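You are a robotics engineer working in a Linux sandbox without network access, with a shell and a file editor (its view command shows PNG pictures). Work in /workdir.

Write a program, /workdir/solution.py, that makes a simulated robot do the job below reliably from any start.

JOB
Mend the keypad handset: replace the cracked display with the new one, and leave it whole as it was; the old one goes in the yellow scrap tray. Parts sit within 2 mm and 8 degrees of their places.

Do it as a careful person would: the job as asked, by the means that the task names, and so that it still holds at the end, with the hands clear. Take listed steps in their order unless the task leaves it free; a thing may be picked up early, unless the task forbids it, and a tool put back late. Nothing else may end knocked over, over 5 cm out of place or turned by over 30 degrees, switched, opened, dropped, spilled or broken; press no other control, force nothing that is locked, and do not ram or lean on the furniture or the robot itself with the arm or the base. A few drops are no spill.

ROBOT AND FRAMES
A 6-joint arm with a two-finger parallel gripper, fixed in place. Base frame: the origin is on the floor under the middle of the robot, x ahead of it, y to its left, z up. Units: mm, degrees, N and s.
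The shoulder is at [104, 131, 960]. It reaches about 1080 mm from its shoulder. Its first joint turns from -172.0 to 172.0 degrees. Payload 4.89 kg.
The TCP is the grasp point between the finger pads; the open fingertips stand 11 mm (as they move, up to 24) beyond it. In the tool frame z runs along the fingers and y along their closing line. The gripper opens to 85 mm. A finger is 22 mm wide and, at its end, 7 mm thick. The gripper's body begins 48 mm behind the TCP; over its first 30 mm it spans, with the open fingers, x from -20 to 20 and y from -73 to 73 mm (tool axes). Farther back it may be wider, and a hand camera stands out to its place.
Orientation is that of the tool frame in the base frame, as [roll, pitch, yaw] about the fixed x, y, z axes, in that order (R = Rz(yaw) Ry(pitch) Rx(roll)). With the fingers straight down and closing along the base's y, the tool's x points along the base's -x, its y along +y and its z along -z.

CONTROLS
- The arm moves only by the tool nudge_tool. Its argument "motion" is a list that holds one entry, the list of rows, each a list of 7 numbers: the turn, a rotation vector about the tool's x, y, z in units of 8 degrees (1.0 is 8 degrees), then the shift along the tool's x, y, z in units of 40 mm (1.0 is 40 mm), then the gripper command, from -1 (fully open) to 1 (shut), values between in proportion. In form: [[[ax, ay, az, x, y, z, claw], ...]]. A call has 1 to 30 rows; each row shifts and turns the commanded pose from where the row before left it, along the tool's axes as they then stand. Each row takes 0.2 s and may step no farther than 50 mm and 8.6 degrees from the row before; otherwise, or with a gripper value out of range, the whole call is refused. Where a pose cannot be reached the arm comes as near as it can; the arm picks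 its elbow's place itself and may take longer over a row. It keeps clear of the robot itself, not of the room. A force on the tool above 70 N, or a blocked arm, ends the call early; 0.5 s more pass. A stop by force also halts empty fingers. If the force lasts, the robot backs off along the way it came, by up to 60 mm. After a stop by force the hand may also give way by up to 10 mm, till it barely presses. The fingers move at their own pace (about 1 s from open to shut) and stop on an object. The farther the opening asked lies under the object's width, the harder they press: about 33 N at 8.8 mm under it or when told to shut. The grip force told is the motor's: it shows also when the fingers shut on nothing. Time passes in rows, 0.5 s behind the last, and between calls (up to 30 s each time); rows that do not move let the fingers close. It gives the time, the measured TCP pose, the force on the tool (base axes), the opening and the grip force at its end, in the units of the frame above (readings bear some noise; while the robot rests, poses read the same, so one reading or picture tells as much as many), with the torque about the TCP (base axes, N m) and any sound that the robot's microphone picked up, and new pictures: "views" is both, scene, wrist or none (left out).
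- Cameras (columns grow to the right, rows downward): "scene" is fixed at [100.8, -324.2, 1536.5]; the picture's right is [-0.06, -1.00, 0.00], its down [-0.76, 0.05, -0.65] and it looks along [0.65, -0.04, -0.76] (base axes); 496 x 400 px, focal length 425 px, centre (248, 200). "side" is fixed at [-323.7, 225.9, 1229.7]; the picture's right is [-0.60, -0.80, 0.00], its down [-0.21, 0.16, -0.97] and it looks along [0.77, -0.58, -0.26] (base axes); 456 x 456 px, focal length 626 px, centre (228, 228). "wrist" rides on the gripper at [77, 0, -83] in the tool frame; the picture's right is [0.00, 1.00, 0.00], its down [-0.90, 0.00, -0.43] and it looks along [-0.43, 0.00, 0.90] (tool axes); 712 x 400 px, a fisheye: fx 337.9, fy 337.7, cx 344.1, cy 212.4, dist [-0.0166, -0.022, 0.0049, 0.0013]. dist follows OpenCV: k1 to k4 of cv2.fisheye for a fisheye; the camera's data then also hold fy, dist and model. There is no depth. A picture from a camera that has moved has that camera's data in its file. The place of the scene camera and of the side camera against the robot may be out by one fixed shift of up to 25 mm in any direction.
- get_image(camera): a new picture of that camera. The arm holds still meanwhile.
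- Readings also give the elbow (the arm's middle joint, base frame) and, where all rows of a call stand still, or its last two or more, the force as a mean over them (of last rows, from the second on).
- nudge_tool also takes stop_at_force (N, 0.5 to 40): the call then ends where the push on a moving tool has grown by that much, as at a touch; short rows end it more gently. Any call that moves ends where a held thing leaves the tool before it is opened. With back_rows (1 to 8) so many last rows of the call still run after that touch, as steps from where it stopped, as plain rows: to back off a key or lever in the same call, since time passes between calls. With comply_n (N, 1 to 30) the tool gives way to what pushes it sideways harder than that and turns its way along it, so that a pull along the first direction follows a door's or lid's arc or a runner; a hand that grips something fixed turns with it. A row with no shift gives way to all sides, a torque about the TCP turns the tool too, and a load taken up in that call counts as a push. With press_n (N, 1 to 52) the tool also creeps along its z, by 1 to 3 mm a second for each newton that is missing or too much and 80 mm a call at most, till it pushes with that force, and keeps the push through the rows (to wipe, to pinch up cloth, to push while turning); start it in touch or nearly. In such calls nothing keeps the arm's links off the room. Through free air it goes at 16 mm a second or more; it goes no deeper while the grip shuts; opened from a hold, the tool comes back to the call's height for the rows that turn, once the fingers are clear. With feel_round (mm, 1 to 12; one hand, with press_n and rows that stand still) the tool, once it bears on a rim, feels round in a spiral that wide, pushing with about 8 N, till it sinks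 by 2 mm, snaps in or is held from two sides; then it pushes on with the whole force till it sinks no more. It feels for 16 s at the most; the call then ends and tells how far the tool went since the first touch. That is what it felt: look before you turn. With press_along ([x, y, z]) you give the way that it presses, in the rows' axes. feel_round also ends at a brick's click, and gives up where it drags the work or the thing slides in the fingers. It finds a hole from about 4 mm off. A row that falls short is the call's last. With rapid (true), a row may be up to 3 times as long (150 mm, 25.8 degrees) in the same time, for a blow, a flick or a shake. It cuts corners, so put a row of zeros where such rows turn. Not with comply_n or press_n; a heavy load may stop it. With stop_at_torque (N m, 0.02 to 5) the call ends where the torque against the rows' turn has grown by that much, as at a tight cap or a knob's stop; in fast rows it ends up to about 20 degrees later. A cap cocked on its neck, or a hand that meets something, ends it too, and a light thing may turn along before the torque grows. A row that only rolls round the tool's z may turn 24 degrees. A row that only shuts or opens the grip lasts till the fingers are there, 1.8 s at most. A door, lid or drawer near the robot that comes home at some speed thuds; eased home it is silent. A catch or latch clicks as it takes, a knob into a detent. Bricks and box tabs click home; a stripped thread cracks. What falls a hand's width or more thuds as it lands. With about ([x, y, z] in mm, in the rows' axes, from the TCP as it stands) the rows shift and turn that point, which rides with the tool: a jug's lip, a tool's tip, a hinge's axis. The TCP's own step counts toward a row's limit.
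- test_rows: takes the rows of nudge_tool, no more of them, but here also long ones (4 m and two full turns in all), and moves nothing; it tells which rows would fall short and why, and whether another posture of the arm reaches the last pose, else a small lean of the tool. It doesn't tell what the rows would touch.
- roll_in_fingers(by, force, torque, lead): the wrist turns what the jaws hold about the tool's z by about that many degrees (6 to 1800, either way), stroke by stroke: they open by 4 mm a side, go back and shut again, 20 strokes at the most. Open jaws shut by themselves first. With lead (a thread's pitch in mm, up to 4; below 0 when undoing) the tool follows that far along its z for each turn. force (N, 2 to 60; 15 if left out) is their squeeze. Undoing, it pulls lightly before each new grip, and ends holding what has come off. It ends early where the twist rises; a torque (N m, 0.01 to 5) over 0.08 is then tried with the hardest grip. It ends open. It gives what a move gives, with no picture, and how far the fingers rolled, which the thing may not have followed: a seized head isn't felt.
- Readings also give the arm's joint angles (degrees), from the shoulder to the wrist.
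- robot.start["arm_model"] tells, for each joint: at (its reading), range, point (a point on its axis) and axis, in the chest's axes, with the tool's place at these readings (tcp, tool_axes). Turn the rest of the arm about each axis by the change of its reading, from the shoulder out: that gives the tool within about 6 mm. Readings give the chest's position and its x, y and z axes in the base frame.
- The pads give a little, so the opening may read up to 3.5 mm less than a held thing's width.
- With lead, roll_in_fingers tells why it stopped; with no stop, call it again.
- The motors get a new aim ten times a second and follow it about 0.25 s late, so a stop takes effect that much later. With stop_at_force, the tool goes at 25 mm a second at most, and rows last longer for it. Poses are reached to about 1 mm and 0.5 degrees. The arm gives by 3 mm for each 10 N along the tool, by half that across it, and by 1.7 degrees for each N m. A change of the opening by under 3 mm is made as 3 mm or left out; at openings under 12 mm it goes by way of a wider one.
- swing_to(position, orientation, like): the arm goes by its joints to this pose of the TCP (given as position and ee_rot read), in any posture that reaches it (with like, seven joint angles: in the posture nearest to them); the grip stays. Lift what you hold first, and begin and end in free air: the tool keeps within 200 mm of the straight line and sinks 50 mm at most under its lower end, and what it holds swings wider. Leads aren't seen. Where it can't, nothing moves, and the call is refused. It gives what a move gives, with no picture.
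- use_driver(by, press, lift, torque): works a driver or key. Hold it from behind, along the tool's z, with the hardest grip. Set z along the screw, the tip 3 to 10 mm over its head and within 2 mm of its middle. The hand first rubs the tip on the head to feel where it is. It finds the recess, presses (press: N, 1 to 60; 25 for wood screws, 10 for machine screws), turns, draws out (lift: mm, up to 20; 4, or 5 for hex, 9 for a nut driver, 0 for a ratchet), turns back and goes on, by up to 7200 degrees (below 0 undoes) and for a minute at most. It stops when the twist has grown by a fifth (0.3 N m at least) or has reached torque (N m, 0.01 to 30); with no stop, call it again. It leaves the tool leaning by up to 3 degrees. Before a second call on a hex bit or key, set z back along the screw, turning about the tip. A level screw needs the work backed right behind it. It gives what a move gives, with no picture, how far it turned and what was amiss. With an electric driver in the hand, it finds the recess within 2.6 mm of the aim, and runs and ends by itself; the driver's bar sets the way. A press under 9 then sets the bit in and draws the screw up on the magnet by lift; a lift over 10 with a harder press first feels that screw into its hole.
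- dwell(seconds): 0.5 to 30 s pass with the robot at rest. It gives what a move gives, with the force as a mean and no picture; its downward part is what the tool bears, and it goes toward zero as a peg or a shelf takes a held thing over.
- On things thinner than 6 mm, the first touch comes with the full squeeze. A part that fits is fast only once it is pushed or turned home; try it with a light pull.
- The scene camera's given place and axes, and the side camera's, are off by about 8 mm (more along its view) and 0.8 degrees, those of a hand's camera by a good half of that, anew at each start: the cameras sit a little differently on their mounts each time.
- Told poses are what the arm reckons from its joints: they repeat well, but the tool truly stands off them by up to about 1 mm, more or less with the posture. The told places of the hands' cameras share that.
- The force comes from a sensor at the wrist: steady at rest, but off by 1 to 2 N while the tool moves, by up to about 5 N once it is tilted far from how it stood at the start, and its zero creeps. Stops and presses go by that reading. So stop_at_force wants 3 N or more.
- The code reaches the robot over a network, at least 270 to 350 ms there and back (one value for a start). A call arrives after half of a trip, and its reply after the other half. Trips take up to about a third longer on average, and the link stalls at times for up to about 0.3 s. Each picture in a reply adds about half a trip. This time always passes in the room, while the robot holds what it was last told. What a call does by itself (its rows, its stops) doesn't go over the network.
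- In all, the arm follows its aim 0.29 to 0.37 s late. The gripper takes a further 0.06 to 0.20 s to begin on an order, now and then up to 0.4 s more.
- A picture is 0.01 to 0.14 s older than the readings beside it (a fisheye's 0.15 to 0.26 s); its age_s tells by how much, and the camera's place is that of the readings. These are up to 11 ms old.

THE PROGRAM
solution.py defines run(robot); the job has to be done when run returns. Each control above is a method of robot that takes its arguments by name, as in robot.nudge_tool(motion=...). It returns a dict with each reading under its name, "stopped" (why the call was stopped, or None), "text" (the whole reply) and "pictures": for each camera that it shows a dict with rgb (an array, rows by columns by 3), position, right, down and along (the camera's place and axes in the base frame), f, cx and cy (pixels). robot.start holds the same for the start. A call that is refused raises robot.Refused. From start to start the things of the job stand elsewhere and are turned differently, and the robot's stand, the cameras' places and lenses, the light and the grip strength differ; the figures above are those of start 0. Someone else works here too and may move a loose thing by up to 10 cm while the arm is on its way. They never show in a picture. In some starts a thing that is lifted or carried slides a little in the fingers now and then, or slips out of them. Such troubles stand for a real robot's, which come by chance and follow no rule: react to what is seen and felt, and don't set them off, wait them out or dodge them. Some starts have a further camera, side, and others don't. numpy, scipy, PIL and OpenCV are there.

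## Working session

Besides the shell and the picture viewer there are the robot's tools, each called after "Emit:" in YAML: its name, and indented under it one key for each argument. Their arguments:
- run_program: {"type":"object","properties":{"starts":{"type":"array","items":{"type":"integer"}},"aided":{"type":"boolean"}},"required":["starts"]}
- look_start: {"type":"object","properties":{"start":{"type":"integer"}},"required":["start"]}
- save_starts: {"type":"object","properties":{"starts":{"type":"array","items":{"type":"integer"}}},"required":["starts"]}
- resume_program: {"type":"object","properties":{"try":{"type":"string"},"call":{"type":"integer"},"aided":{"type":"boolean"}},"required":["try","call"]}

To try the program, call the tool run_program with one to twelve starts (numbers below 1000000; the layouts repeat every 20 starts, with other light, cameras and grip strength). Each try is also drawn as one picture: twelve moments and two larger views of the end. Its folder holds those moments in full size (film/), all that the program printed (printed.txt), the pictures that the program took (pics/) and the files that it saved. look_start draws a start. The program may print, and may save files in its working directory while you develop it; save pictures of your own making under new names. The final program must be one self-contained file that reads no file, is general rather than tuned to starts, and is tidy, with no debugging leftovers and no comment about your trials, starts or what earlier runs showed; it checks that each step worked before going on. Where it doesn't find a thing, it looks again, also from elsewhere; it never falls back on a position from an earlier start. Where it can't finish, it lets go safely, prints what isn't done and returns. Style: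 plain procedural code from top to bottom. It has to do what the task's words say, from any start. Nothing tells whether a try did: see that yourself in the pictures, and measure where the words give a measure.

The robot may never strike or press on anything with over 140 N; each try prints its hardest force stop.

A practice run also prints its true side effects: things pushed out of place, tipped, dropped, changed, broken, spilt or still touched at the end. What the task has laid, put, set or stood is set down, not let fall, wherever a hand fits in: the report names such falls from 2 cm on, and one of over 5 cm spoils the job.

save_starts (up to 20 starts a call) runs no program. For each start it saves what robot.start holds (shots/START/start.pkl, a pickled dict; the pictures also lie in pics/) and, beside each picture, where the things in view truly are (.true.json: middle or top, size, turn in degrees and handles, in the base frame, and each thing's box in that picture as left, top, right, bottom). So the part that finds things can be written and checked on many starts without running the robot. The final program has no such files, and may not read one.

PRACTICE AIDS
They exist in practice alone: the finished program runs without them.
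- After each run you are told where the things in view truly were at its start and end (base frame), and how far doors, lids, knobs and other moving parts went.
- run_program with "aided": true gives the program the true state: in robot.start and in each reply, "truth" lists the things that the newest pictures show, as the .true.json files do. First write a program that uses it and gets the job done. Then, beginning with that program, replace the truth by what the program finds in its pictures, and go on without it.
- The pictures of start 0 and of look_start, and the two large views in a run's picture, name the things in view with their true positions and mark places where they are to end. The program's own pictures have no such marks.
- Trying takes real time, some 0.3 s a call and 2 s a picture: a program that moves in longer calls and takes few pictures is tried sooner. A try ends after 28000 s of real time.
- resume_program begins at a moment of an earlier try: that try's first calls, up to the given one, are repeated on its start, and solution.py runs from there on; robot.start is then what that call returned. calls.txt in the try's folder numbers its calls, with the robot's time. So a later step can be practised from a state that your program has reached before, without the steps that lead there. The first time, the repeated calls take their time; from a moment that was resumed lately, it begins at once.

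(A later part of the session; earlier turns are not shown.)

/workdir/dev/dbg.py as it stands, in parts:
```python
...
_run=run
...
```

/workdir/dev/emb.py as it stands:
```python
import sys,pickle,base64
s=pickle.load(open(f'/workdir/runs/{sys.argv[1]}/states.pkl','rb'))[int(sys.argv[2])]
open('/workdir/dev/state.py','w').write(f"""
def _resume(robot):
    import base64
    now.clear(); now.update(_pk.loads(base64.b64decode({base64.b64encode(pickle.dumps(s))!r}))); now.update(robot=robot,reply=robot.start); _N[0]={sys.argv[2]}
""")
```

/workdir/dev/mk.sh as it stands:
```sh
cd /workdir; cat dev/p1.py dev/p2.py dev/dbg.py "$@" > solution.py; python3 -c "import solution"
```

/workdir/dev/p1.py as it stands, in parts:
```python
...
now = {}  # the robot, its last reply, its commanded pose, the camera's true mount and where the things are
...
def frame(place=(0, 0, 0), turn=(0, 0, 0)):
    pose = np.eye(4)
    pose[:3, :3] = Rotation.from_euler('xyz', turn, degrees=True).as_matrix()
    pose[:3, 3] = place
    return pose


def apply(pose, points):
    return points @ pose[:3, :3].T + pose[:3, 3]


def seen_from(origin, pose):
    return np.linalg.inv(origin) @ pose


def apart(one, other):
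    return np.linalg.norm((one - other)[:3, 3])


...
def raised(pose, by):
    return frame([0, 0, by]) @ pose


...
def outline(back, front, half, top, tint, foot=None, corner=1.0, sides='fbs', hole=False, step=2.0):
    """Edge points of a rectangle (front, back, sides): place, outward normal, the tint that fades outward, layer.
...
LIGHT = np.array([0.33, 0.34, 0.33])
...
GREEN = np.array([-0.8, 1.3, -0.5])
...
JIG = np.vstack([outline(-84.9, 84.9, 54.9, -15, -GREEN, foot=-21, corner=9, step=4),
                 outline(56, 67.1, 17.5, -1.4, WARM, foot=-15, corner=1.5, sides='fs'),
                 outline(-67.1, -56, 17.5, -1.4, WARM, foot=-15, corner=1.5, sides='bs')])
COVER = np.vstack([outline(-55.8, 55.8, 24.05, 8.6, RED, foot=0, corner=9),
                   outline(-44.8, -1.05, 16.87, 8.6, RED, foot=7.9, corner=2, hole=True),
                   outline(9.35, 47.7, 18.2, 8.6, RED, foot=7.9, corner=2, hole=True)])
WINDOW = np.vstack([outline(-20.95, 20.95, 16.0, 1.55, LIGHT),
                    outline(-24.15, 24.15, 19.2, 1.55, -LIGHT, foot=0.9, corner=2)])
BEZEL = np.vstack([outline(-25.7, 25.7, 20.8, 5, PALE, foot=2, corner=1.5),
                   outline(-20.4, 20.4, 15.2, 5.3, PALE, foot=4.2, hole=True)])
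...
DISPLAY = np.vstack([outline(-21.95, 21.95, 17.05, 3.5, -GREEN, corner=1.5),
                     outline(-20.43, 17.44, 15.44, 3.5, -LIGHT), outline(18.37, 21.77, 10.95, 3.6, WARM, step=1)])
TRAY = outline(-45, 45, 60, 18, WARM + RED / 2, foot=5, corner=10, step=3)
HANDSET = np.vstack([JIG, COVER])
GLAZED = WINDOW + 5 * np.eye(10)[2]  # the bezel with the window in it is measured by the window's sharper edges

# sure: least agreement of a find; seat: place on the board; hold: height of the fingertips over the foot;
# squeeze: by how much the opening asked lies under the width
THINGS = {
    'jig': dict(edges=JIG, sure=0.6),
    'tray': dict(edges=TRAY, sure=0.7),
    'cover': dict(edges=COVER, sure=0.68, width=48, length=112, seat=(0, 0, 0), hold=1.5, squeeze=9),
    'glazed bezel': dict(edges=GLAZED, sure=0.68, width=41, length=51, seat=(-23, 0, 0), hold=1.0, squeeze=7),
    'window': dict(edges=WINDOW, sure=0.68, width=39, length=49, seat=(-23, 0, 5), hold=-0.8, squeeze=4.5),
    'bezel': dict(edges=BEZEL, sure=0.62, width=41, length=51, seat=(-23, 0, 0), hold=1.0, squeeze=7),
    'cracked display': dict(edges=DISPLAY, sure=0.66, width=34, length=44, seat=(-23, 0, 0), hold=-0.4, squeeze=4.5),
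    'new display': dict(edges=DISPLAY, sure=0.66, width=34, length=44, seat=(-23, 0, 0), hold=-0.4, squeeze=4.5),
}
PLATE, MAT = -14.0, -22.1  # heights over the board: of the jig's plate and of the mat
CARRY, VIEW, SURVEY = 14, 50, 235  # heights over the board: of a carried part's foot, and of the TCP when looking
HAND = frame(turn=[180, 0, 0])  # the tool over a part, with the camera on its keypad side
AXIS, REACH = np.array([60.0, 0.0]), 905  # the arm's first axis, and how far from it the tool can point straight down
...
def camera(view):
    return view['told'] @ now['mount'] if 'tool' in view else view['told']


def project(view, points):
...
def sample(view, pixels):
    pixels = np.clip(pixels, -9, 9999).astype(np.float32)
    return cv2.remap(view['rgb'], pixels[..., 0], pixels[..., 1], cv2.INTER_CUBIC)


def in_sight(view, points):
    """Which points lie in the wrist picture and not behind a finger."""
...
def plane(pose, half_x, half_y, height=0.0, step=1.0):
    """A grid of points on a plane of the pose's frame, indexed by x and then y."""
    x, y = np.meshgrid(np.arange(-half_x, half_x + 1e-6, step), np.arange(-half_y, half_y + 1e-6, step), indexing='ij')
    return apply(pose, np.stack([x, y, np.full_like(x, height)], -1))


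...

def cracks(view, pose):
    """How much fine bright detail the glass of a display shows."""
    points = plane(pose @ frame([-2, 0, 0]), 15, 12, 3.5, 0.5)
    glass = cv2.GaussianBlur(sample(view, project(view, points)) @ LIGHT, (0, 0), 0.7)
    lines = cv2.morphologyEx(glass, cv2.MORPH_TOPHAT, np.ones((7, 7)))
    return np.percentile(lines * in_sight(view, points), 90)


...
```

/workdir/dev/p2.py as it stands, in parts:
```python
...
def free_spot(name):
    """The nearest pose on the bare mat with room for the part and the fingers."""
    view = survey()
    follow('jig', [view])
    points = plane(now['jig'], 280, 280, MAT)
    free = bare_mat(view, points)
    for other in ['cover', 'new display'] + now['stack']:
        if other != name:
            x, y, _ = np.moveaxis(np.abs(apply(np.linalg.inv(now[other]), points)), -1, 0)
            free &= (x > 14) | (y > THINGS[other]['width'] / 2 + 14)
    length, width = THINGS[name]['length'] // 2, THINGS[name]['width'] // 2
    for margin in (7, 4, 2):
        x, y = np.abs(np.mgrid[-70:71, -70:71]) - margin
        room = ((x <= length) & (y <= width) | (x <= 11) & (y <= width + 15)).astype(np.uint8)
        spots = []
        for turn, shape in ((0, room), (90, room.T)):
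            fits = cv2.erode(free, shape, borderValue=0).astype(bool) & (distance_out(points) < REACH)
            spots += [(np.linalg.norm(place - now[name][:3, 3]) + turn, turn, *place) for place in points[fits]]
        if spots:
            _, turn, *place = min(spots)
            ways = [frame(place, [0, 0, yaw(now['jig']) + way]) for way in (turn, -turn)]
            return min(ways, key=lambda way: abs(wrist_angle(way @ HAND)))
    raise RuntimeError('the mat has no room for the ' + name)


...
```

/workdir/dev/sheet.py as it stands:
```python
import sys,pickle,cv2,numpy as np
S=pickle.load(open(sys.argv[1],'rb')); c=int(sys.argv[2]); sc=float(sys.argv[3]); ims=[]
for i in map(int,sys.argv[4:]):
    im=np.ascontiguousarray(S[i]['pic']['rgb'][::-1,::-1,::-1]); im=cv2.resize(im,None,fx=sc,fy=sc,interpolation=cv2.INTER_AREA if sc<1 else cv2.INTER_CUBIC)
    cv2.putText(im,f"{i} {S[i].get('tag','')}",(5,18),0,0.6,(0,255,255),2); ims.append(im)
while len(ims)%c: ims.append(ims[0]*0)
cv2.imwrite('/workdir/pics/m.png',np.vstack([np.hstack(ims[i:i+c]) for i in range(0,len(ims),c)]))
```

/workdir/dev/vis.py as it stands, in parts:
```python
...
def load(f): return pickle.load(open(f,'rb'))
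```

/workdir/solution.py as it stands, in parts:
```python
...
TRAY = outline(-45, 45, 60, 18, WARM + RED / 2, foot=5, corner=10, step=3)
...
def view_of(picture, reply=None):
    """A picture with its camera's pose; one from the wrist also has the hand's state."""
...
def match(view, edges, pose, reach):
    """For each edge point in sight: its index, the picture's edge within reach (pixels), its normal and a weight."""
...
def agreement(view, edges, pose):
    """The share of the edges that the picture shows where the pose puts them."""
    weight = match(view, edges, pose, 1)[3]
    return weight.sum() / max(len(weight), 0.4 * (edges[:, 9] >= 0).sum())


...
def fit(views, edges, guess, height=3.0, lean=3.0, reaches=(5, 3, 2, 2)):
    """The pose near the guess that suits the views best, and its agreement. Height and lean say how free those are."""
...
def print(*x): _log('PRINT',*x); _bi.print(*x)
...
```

View /workdir/pics/m.png

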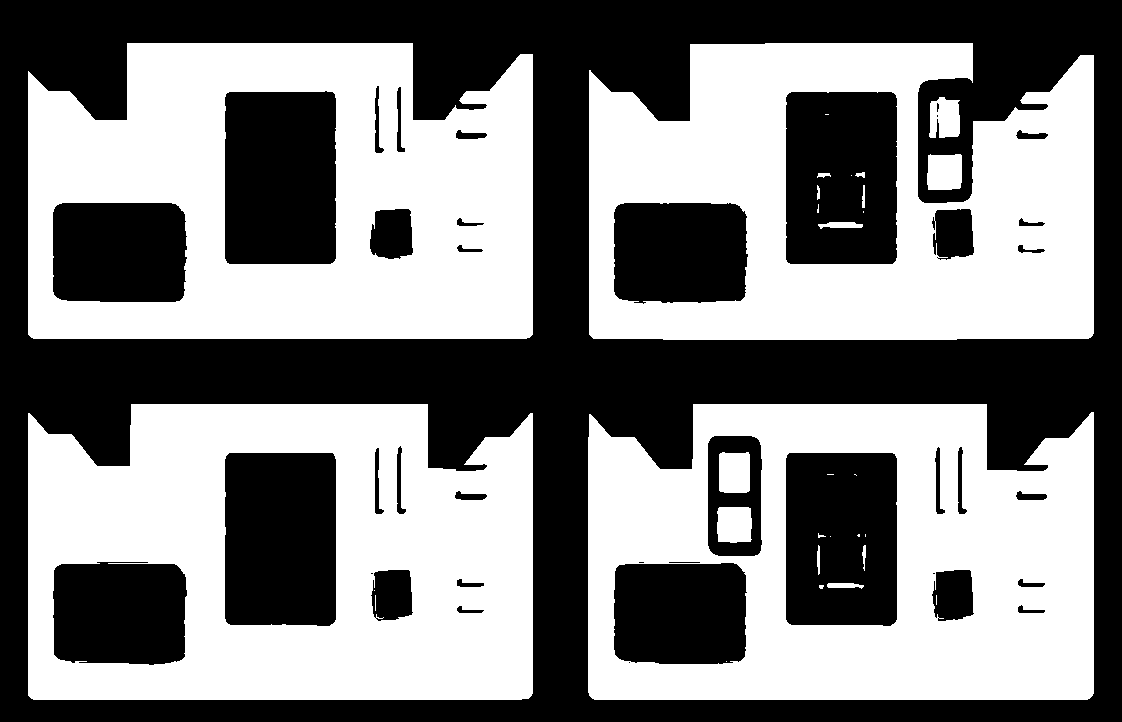

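```bash
cd /workdir && python3 - <<'E'
s=open('dev/p2.py').read()
s=s.replace("""            spots += [(np.linalg.norm(place - now[name][:3, 3]) + turn, turn, *place) for place in points[fits]]""",
"""            ways = np.linalg.norm(apply(np.linalg.inv(now['jig']), points[fits]) * (2, 1, 0), axis=1) + turn
            spots += [(way, turn, *place) for way, place in zip(ways, points[fits])]""").replace('''"""The nearest pose on the bare mat with room for the part and the fingers."""''','''"""A pose on the bare mat with room for the part and the fingers, near the jig and rather beside it than in front."""''')
open('dev/p2.py','w').write(s)
E
python3 dev/emb.py 014_start2 78 && cat > dev/x4.py <<'E'
def _exp(robot):
    global calibrate, rough_handsets
    rough_handsets=lambda:[0]
    def calibrate(r):
        keep=dict(now); _resume(robot); now['jig']=raised(now['jig'],-1.1); now['mount']=now['mount']@frame([0,-0.47,0.99])
        now.update(stack=['glazed bezel']); return True
    _run(robot)
E
sh dev/mk.sh dev/state.py dev/x4.py
```

```text
(no output)
```

Emit:
resume_program:
  try: "014_start2"
  call: 78
  aided: true

```text
start 2: the program ran to its end; ended at 750 s after 297 calls; force stops 0; side effects: none; picture: runs/018_start2/film.png
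truly, at the start (base frame, mm): rubber keypad middle [685.0, -544.0, 769.0], turned 180.0 degrees; new display middle [575.0, -518.0, 752.0], turned -177.0 degrees; white display bezel middle [685.0, -596.0, 768.0], turned 180.0 degrees; clear display window middle [685.0, -596.0, 771.0], turned 180.0 degrees; red front cover middle [685.0, -573.0, 769.0], turned 180.0 degrees; cracked display middle [685.0, -596.0, 767.0], turned 180.0 degrees; scrap top [840.0, -498.0, 747.0], turned 180.0 degrees
truly, at the end (base frame, mm): rubber keypad middle [685.0, -545.0, 769.0], turned 180.0 degrees; new display middle [575.0, -518.0, 752.0], turned -177.0 degrees; white display bezel middle [721.0, -455.0, 746.0], turned 180.0 degrees; clear display window middle [509.0, -574.0, 744.0], turned -180.0 degrees; red front cover middle [615.0, -458.0, 747.0], turned -90.0 degrees; cracked display middle [759.0, -519.0, 745.0], turned 3.0 degrees; scrap top [840.0, -498.0, 747.0], turned 180.0 degrees; clamped keypad handset middle [685.0, -573.0, 755.0], turned 180.0 degrees; green parts mat middle [685.0, -563.0, 745.0], turned -180.0 degrees; keypad handset leaflet middle [651.0, -852.0, 873.0], turned 178.0 degrees; yellow scrap tray middle [840.0, -498.0, 752.0], turned 180.0 degrees
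Not done: the handset is not mended, because the cracked display was not found.
```

```bash
cd /workdir && cut -c1-200 runs/018_start2/log.txt | head -120
```

```text
> put_aside cover call 78 t 147.8
  spot [115.   71.  -22.1] [ 0.  0. 90.]
    > find cover call 84 t 156.8
    found cover [-34.58 102.52 -20.72] [7.32 3.63 0.57]
  inspect cover v5 [-33.11 100.61 -17.23] [5.99 2.77 0.34] q [0.85 1.  ] | true [584.0, -606.0, 752.0] -180.0 6 est [ 583.4  -606.01  747.84] jig [ 684.03 -572.97] 90.0
  > pick cover call 90 t 172.3
      #105 [585.6, -605.2, 770.7] [-174.1, 2.9, 90.6] F [-0.4, 0.8, 0.8] gap 48.1 31.3 []
  picked [ 0.37  0.15 22.97]
  > set_down cover call 106 t 197.3
      #110 [614.5, -458.4, 766.3] [-180.0, 0.3, -179.9] F [-0.1, -0.1, 1.1] gap 48.1 32.2 ['stopped in row 11: the force on the tool changed by as much ']
  inspect cover v7 [114.75  69.74 -22.1 ] [ 0.    0.   90.15] q [0.97 1.  ] | true [615.0, -458.0, 747.0] -90.0 0 est [ 614.36 -458.18  742.98] jig [ 684.03 -572.97] 90.0
> put_aside glazed bezel call 117 t 218.4
  spot [117.  -30.  -22.1] [0. 0. 0.]
    > find glazed bezel call 123 t 229.1
    found glazed bezel [ -1.5  175.64 -27.39] [ 0.34 -0.62 -0.08]
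    ERROR inspect the window has left the bezel
  ERROR put_aside the window has left the bezel
> put_aside cover call 129 t 240.6
  inspect cover v15 [114.29  69.74 -22.1 ] [ 0.    0.   90.13] q [0.97 1.  ] | true [615.0, -458.0, 747.0] -90.0 0 est [ 614.36 -458.41  742.98] jig [ 684.08 -572.7 ] 90.0
> put_aside window call 133 t 246.3
  inspect window v17 [ 21.23 175.04 -27.1 ] [0.   0.   0.16] q [0.92 0.92] | true [509.0, -574.0, 744.0] -180.0 0 est [ 509.04 -574.45  742.98] jig [ 684.08 -572.7 ] 90.0
> put_aside bezel call 137 t 255.1
  spot [117.  -30.  -22.1] [ 0.  0. -0.]
    > find bezel call 143 t 264.7
    found bezel [-23.08  -0.65   0.23] [ 0.28 -3.05  0.86]
  inspect bezel v23 [ 0.05 -0.61  0.31] [2.36 0.26 0.43] q [0.87 0.98] | true [686.0, -596.0, 769.0] -179.0 3 est [ 685.43 -595.89  765.39] jig [ 684.81 -572.94] 90.0
  > pick bezel call 149 t 276.7
      #168 [686.3, -595.7, 789.4] [179.8, -0.2, 90.2] F [-0.2, 0.7, 0.2] gap 41.6 30.8 []
  picked [-0.27 -0.96 24.01]
  > set_down bezel call 169 t 307.1
      #172 [713.6, -454.9, 779.6] [177.5, -0.4, 89.7] F [-0.3, -0.3, 0.7] gap 33.7 0.0 ['stopped in row 6: the held thing left the tool; the commande']
  spot [104.  174.  -22.1] [ 0.  0. -0.]
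  inspect bezel v26 [141.29 -36.94 -22.1 ] [ 0.    0.   -0.24] q [0.91 0.99] | true [721.0, -455.0, 746.0] 180.0 0 est [ 720.96 -454.61  742.98] jig [ 684.12 -572.93] 90.1
> scrap cracked display call 181 t 326.7
  inspect cracked display v28 [-0.2  -0.05 -0.33] [0.37 0.29 0.05] q [0.74 0.64] cr 23 | true [685.0, -596.0, 767.0] 180.0 0 est [ 684.76 -596.07  764.74] jig [ 684.72 -572.87] 90.0
  > pick cracked display call 185 t 333.3
      #193 [685.1, -596.2, 788.2] [-179.9, 0.0, 90.0] F [0.3, -0.3, 2.5] gap 34.0 17.6 []
  picked [ 0.13 -0.3  23.12]
  not followed tray
  > set_down cracked display call 197 t 354.1
      #200 [684.9, -595.9, 788.1] [-179.9, 0.0, 90.0] F [0.1, 0.1, 1.0] gap 34.0 17.8 ['stopped in row 10: the force on the tool changed by as much ']
  inspect cracked display v31 [-0.03  0.25 -0.4 ] [0.35 0.55 0.02] q [0.73 0.67] cr 22 | true [685.0, -596.0, 767.0] -180.0 0 est [ 684.5  -595.96  764.68] jig [ 684.75 -572.93] 90.0
  > pick cracked display call 207 t 373.0
      #212 [684.7, -596.0, 787.9] [180.0, 0.1, 90.0] F [-0.3, -0.5, 3.0] gap 34.0 18.1 []
  picked [ 0.08 -0.2  22.82]
  not followed tray
  > set_down cracked display call 216 t 389.9
      #219 [684.6, -596.2, 788.2] [180.0, 0.1, 90.0] F [-0.3, -0.7, 1.1] gap 34.0 17.8 ['stopped in row 10: the force on the tool changed by as much ']
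  inspect cracked display v34 [-0.13  0.24 -0.29] [ 0.08 -0.06 -0.02] q [0.72 0.66] cr 23 | true [685.0, -596.0, 767.0] 180.0 0 est [ 684.51 -595.98  764.78] jig [ 684.75 -572.86] 90.0
  > pick cracked display call 226 t 409.1
      #231 [684.8, -596.0, 788.2] [-180.0, 0.1, 90.1] F [0.0, 0.3, 3.3] gap 34.0 20.6 []
  picked [ 0.06 -0.29 23.12]
  not followed tray
  > set_down cracked display call 235 t 426.3
      #238 [684.8, -595.7, 788.1] [-180.0, 0.1, 90.1] F [-0.4, 0.1, 1.8] gap 34.0 20.2 ['stopped in row 9']
  inspect cracked display v37 [ 0.15  0.2  -0.03] [ 0.21 -0.07  0.09] q [0.73 0.66] cr 23 | true [685.0, -596.0, 767.0] -180.0 0 est [ 684.64 -595.69  765.05] jig [ 684.84 -572.84] 90.0
  > pick cracked display call 245 t 445.0
      #258 [684.5, -595.3, 788.4] [-180.0, -0.1, 90.0] F [-0.3, -0.4, 3.3] gap 34.0 18.3 []
  picked [-0.43  0.14 23.32]
  not followed tray
  > set_down cracked display call 262 t 472.3
      #265 [684.6, -596.1, 788.2] [179.9, -0.1, 90.0] F [0.4, -0.4, 1.3] gap 34.0 18.3 ['stopped in row 11: the force on the tool changed by as much ']
  inspect cracked display v40 [-0.22  0.12 -0.  ] [-0.01 -0.2   0.09] q [0.72 0.65] cr 21 | true [685.0, -596.0, 767.0] -180.0 0 est [ 684.62 -596.14  765.07] jig [ 684.74 -572.92] 90.0
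  > pick cracked display call 272 t 491.3
      #277 [684.8, -595.8, 788.1] [180.0, 0.0, 90.4] F [0.0, -0.3, 2.8] gap 34.0 18.0 []
  picked [-0.34 -0.18 23.02]
      #280 [798.6, -501.2, 801.7] [180.0, 0.0, 90.4] F [-0.6, -0.3, 0.9] gap 30.1 0.1 ['stopped in row 13: the held thing left the tool; the command']
  LOST
  > set_down cracked display call 280 t 508.9
    LOST
    > find cracked display call 287 t 519.0
    found cracked display [63.95 90.78 12.96] [ 19.36 -11.3   -4.82]
    > find cracked display call 295 t 541.0
      ERROR find the cracked display was not found
    ERROR inspect the cracked display was not found
  ERROR scrap the cracked display was not found
> put_aside cover call 301 t 562.6
  inspect cover v51 [114.32  69.71 -22.1 ] [ 0.    0.   90.06] q [0.97 0.95] | true [615.0, -458.0, 747.0] -90.0 0 est [ 614.36 -458.28  742.98] jig [ 684.13 -572.57] 90.0
> put_aside window call 305 t 574.8
  inspect window v53 [ 21.49 175.08 -27.1 ] [0.  0.  0.2] q [0.92 0.91] | true [509.0, -574.0, 744.0] -180.0 0 est [ 509.05 -574.17  742.98] jig [ 684.13 -572.57] 90.0
> put_aside bezel call 309 t 583.6
  inspect bezel v55 [140.51 -36.59 -22.1 ] [ 0.    0.   -0.23] q [0.97 1.  ] | true [721.0, -455.0, 746.0] 180.0 0 est [ 720.67 -455.04  742.98] jig [ 684.13 -572.57] 90.0
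> scrap cracked display call 313 t 590.0
    > find cracked display call 317 t 596.7
    found cracked display [62.83 93.35  8.82] [ 17.82 -10.06  -4.12]
    > find cracked display call 325 t 617.7
      ERROR find the cracked display was not found
    ERROR inspect the cracked display was not found
  ERROR scrap the cracked display was not found
> put_aside cover call 331 t 638.7
  inspect cover v66 [114.72  69.97 -22.1 ] [ 0.    0.   90.13] q [0.91 0.98] | true [615.0, -458.0, 747.0] -90.0 0 est [ 614.21 -458.17  742.98] jig [ 684.05 -572.97] 89.9
> put_aside window call 335 t 651.1
  inspect window v68 [ 21.45 174.89 -27.1 ] [0.  0.  0.3] q [0.9  0.93] | true [509.0, -574.0, 744.0] -180.0 0 est [ 509.16 -574.32  742.98] jig [ 684.05 -572.97] 89.9
> put_aside bezel call 339 t 660.0
  inspect bezel v70 [141.05 -36.68 -22.1 ] [ 0.    0.   -0.04] q [0.94 0.99] | true [721.0, -455.0, 746.0] 180.0 0 est [ 720.86 -454.96  742.98] jig [ 684.05 -572.97] 89.9
> scrap cracked display call 343 t 666.4
    > find cracked display call 347 t 673.1
      ERROR find the cracked display was not found
    ERROR inspect the cracked display was not found
  ERROR scrap the cracked display was not found
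> put_aside cover call 353 t 694.5
  inspect cover v77 [114.49  70.17 -22.1 ] [ 0.    0.   90.04] q [0.91 1.  ] | true [615.0, -458.0, 747.0] -90.0 0 est [ 614.18 -458.35  742.98] jig [ 684.42 -572.81] 90.0
> put_aside window call 357 t 706.9
  inspect window v79 [ 21.17 175.45 -27.1 ] [0.   0.   0.29] q [0.9 0.9] | true [509.0, -574.0, 744.0] -180.0 0 est [ 508.96 -574.73  742.98] jig [ 684.42 -572.81] 90.0
> put_aside bezel call 361 t 715.6
  inspect bezel v81 [140.82 -36.32 -22.1 ] [ 0.    0.   -0.16] q [0.99 0.99] | true [721.0, -455.0, 746.0] 180.0 0 est [ 720.67 -454.98  742.98] jig [ 684.42 -572.81] 90.0
> scrap cracked display call 365 t 722.3
    > find cracked display call 369 t 728.9
      ERROR find the cracked display was not found
    ERROR inspect the cracked display was not found
  ERROR scrap the cracked display was not found
PRINT Not done: the handset is not mended, because the cracked display was not found.
END calls 375 pics 87 t 749.8 real 625 cpu 132
```

```bash
cd /workdir && python3 dev/sheet.py runs/018_start2/shots.pkl 2 1 28 29 41 42 43 46
```

```text
(no output)
```

View /workdir/pics/m.png

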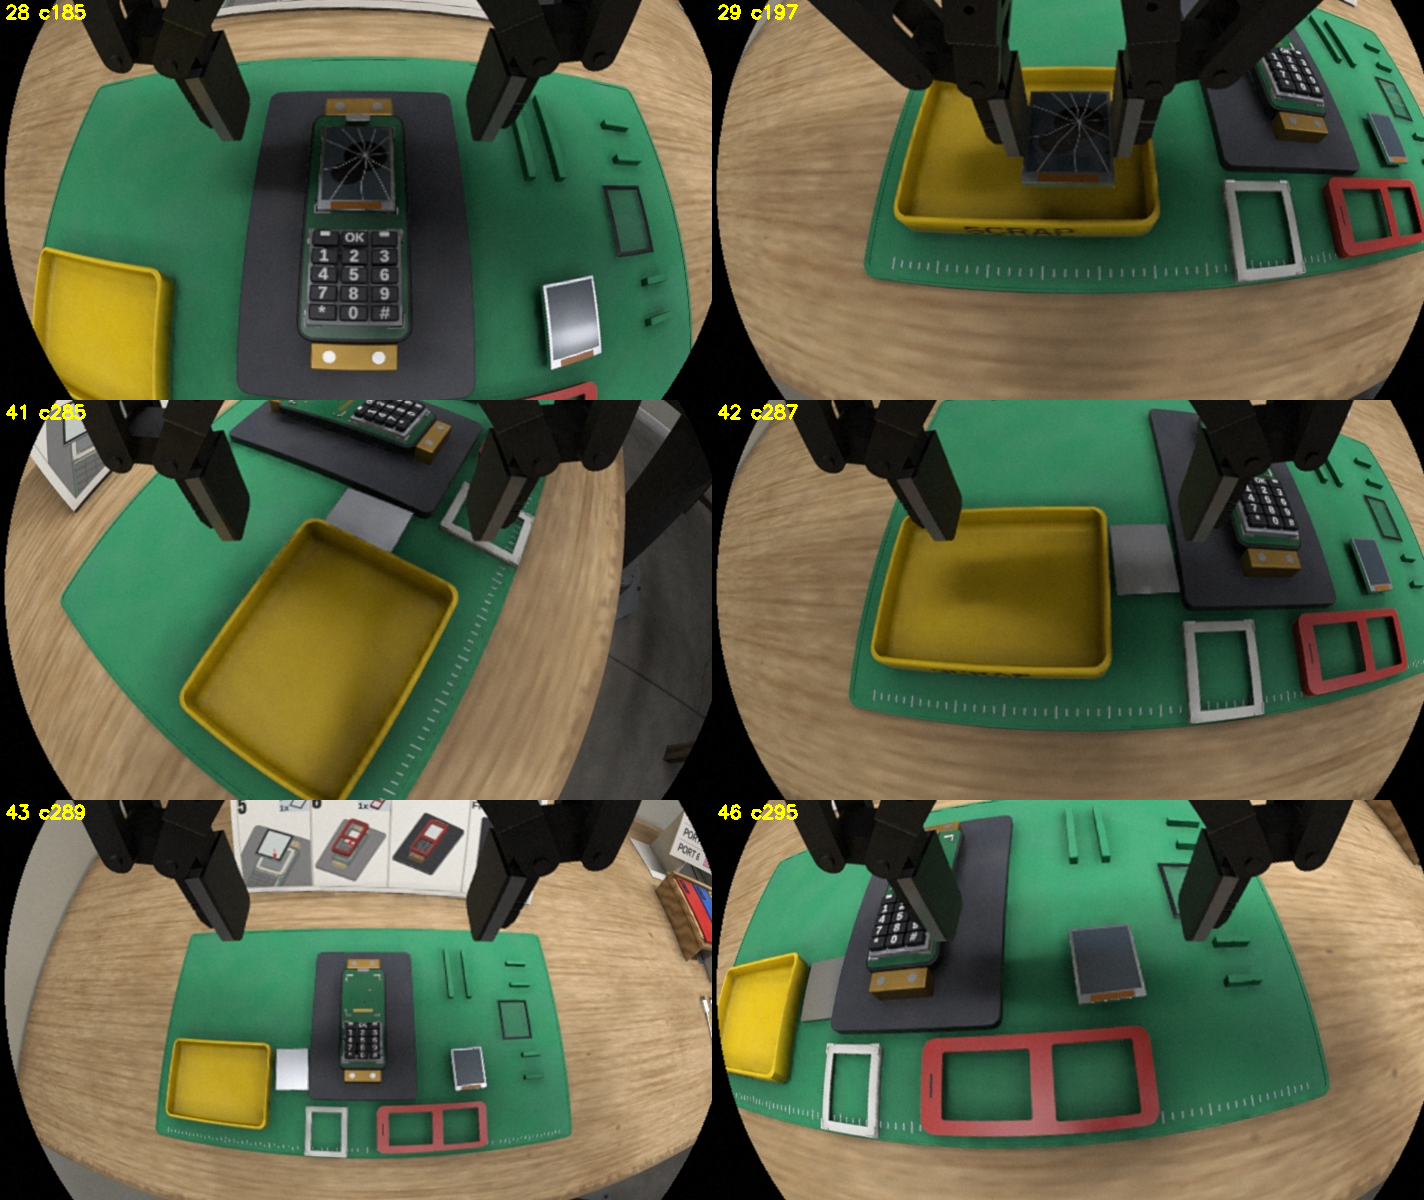

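```bash
cd /workdir && grep -l "left the tool" runs/*/*.txt; grep -h "left the tool" -B2 -A3 runs/012*/log.txt 2>/dev/null| cut -c1-220 | head -20; sed -n 168,174p runs/018_start2/calls.txt | cut -c1-300; cat > dev/t6.py <<'E'
import sys; sys.path.insert(0,'/workdir')
import solution as s; from solution import *; import pickle
sys.path.insert(0,'/workdir/dev')
S=pickle.load(open('/workdir/runs/018_start2/shots.pkl','rb'))
ims=[]
for i in (28,29,32,41,42):
    now.update(S[i]['now']); v=view_of(S[i]['pic'],S[i]); T,q=fit([v],TRAY,now['tray'],0.01,0.01); print(i,now['tray'][:3,3],T[:3,3],q,len(match(v,TRAY,T,1)[0]),(TRAY[:,9]>=0).sum(),agreement(v,TRAY,T), match(v,TRAY,T,2)[3].mean())
    T,q=fit([v],TRAY,raised(now['tray'],-1.1),0.01,0.01); print('   ',q)
E
python3 dev/t6.py
```

```text
runs/008_start0/printed.txt
runs/012_start1/log.txt
runs/012_start6/log.txt
runs/018_start2/log.txt
#69  t 100.3 p [634.8, -495.6, 800.7] rot [180.0, 0.4, 90.2] F [0.0, 1.0, 0.4] T [-0.14, 0.0, 0.0] gap 34.0 25.0 
   SEE lifted cracked display [635.0, -496.0, 778.0] -180.0 0 inhand [-0.2  0.2 22.7]
#71  t 103.2 p [699.6, -443.5, 800.8] rot [-180.0, 0.1, 90.2] F [0.3, 0.6, 0.4] T [-0.07, 0.02, 0.0] gap 28.8 0.0 ['stopped in row 6: the held thing left the tool; the commanded pose is now the measured one']
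   SEE carried cracked display [714.0, -479.0, 745.0] -163.0 0 inhand [-35.5  14.3  55.9]
Traceback (most recent call last):
  File "solution.py", line 81, in run
--
#96 grip t 143.9 p [426.5, -471.4, 776.9] rot [-179.8, 0.0, 91.3] F [0.2, 0.4, 2.6] T [-0.01, -0.02, 0.0] gap 27.5 1.9 
   SEE gripped new display [423.0, -471.0, 753.0] -179.0 7 inhand [ 0.5 -3.4 23.9]
#98  t 146.1 p [425.7, -471.1, 781.7] rot [-179.9, 0.0, 91.3] F [0.0, 0.1, -0.4] T [-0.02, 0.0, 0.0] gap 29.9 0.1 ['stopped in row 4: the held thing left the tool; the commanded pose is now the measured one']
#99  t 147.7 p [425.5, -471.1, 795.5] rot [-179.9, 0.0, 91.3] F [-0.3, -0.3, -0.3] T [0.02, -0.07, -0.01] gap 30.3 0.0 
   SEE lifted new display [422.0, -471.0, 752.0] -179.0 0 inhand [ 0.2 -3.4 43.5]
Traceback (most recent call last):
168 305.2 s nudge_tool
169 307.1 s nudge_tool
170 308.5 s nudge_tool
171 311.9 s nudge_tool
172 313.6 s nudge_tool
173 315.1 s nudge_tool
174 316.9 s nudge_tool
28 [ 838.86 -497.44  744.18] [ 837.92 -497.6   744.18] 0.9905613518198239 53 116 0.9905613518198239 0.9905613518198239
    0.9905055542968653
29 [ 837.92 -497.6   744.18] [ 838.42 -497.18  744.18] 0.6118539738424817 72 116 0.6118539738424817 0.8477785848720065
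    0.9726748222048195
32 [ 838.06 -497.6   744.18] [ 838.28 -497.37  744.18] 0.6138491280724303 73 116 0.6138491280724303 0.8461792576034141
    0.8623080462082033
41 [ 837.92 -497.76  744.18] [ 839.23 -497.91  744.18] 0.48211305326063714 112 116 0.48211305326063714 0.5120663450895095
    0.7588630618327874
42 [ 837.92 -497.76  744.18] [ 839.85 -497.65  744.18] 0.48207570203307326 105 116 0.48207570203307326 0.5582645583237187
    0.8549100052304792
```

```bash
cd /workdir && python3 - <<'E'
s=open('dev/p1.py').read()
a=s.index('# sure: least'); b=s.index('PLATE, MAT =')
s=s[:a]+'''# sure: least agreement of a find; seat: place on the board; hold: height of the fingertips over the foot;
# squeeze: by how much the opening asked lies under the width
THINGS = {
    'jig': dict(edges=JIG, sure=0.6),
    'tray': dict(edges=TRAY, sure=0.7),
    'cover': dict(edges=COVER, sure=0.68, size=(112, 48, 8.6), seat=(0, 0, 0), hold=1.5, squeeze=9),
    'glazed bezel': dict(edges=GLAZED, sure=0.68, size=(51, 41, 6.6), seat=(-23, 0, 0), hold=1.0, squeeze=7),
    'bezel': dict(edges=BEZEL, sure=0.68, size=(51, 41, 6), seat=(-23, 0, 0), hold=1.0, squeeze=7),
    'window': dict(edges=WINDOW, sure=0.68, size=(49, 39, 1.6), seat=(-23, 0, 5), hold=-0.8, squeeze=4.5),
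    'new display': dict(edges=DISPLAY, sure=0.62, size=(44, 34, 3.5), seat=(-23, 0, 0), hold=-0.2, squeeze=4.5),
    'cracked display': dict(edges=DISPLAY, sure=0.62, size=(44, 34, 3.5), seat=(-23, 0, 0), hold=-0.2, squeeze=4.5),
    'upturned display': dict(edges=BACK, sure=0.7, size=(44, 34, 3.5), seat=(-23, 0, 0), hold=-0.2, squeeze=4.5),
}
'''+s[b:]
s=s.replace('''CARRY, VIEW, SURVEY = 14, 50, 235  # heights over the board: of a carried part's foot, and of the TCP when looking
''','''VIEW, SURVEY = 50, 235  # heights of the TCP over the board when looking
# blocks (x, y, length, width, top): the plate, the clamps, the handset and its keys; the tray's floor and walls
JIG_BLOCKS = [(0, 0, 172, 112, PLATE), (0, 0, 137, 38, -1.4), (0, 0, 114, 50, 0), (28.5, 0, 42, 40, 9)]
TRAY_BLOCKS = [(0, 0, 90, 120, 3.5), (43, 0, 6, 122, 18), (-43, 0, 6, 122, 18), (0, 58, 92, 6, 18), (0, -58, 92, 6, 18)]
''')
s=s.replace('''TRAY = outline''','''BACK = outline(-21.95, 21.95, 17.05, 3.5, LIGHT - GREEN / 2, foot=0, corner=1.5)
TRAY = outline''')
s=s.replace('''def cracks(view, pose):
    """How much fine bright detail the glass of a display shows."""
    points = plane(pose @ frame([-2, 0, 0]), 15, 12, 3.5, 0.5)
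    glass = cv2.GaussianBlur(sample(view, project(view, points)) @ LIGHT, (0, 0), 0.7)
    lines = cv2.morphologyEx(glass, cv2.MORPH_TOPHAT, np.ones((7, 7)))
    return np.percentile(lines * in_sight(view, points), 90)
''','''def leaning(view, edges, centre, lean):
    """The edges of a leaning part as they appear on the centre's plane."""
    eye, points = seen_from(centre, camera(view))[:3, 3], apply(lean, edges[:, :3])
    flat = points + (eye - points) * points[:, 2:] / (points - eye)[:, 2:]
    return np.hstack([flat * (1, 1, 0), edges[:, 3:]])


def cracks(view, pose):
    """How much fine bright detail the glass of a display shows."""
    points = plane(pose @ frame([-2, 0, 0]), 13, 10, 3.5, 0.5)
    glass = cv2.GaussianBlur(sample(view, project(view, points)) @ LIGHT, (0, 0), 0.7)
    lines = cv2.morphologyEx(glass, cv2.MORPH_TOPHAT, np.ones((7, 7)))
    return np.percentile(lines * in_sight(view, points), 90)


def looks_like(name, view, pose):
    """Tell the two displays and a display's bare back apart."""
    if 'display' not in name:
        return True
    if name == 'upturned display' and agreement(view, DISPLAY[DISPLAY[:, 7] < -1], pose) > 0.6:
        return False
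    return (cracks(view, pose) > 10) == (name == 'cracked display')
''')
open('dev/p1.py','w').write(s)
E
grep -n "DISPLAY =" -A2 dev/p1.py
```

```text
98:DISPLAY = np.vstack([outline(-21.95, 21.95, 17.05, 3.5, -GREEN, corner=1.5),
99-                     outline(-20.43, 17.44, 15.44, 3.5, -LIGHT), outline(18.37, 21.77, 10.95, 3.6, WARM, step=1)])
100-BACK = outline(-21.95, 21.95, 17.05, 3.5, LIGHT - GREEN / 2, foot=0, corner=1.5)
```

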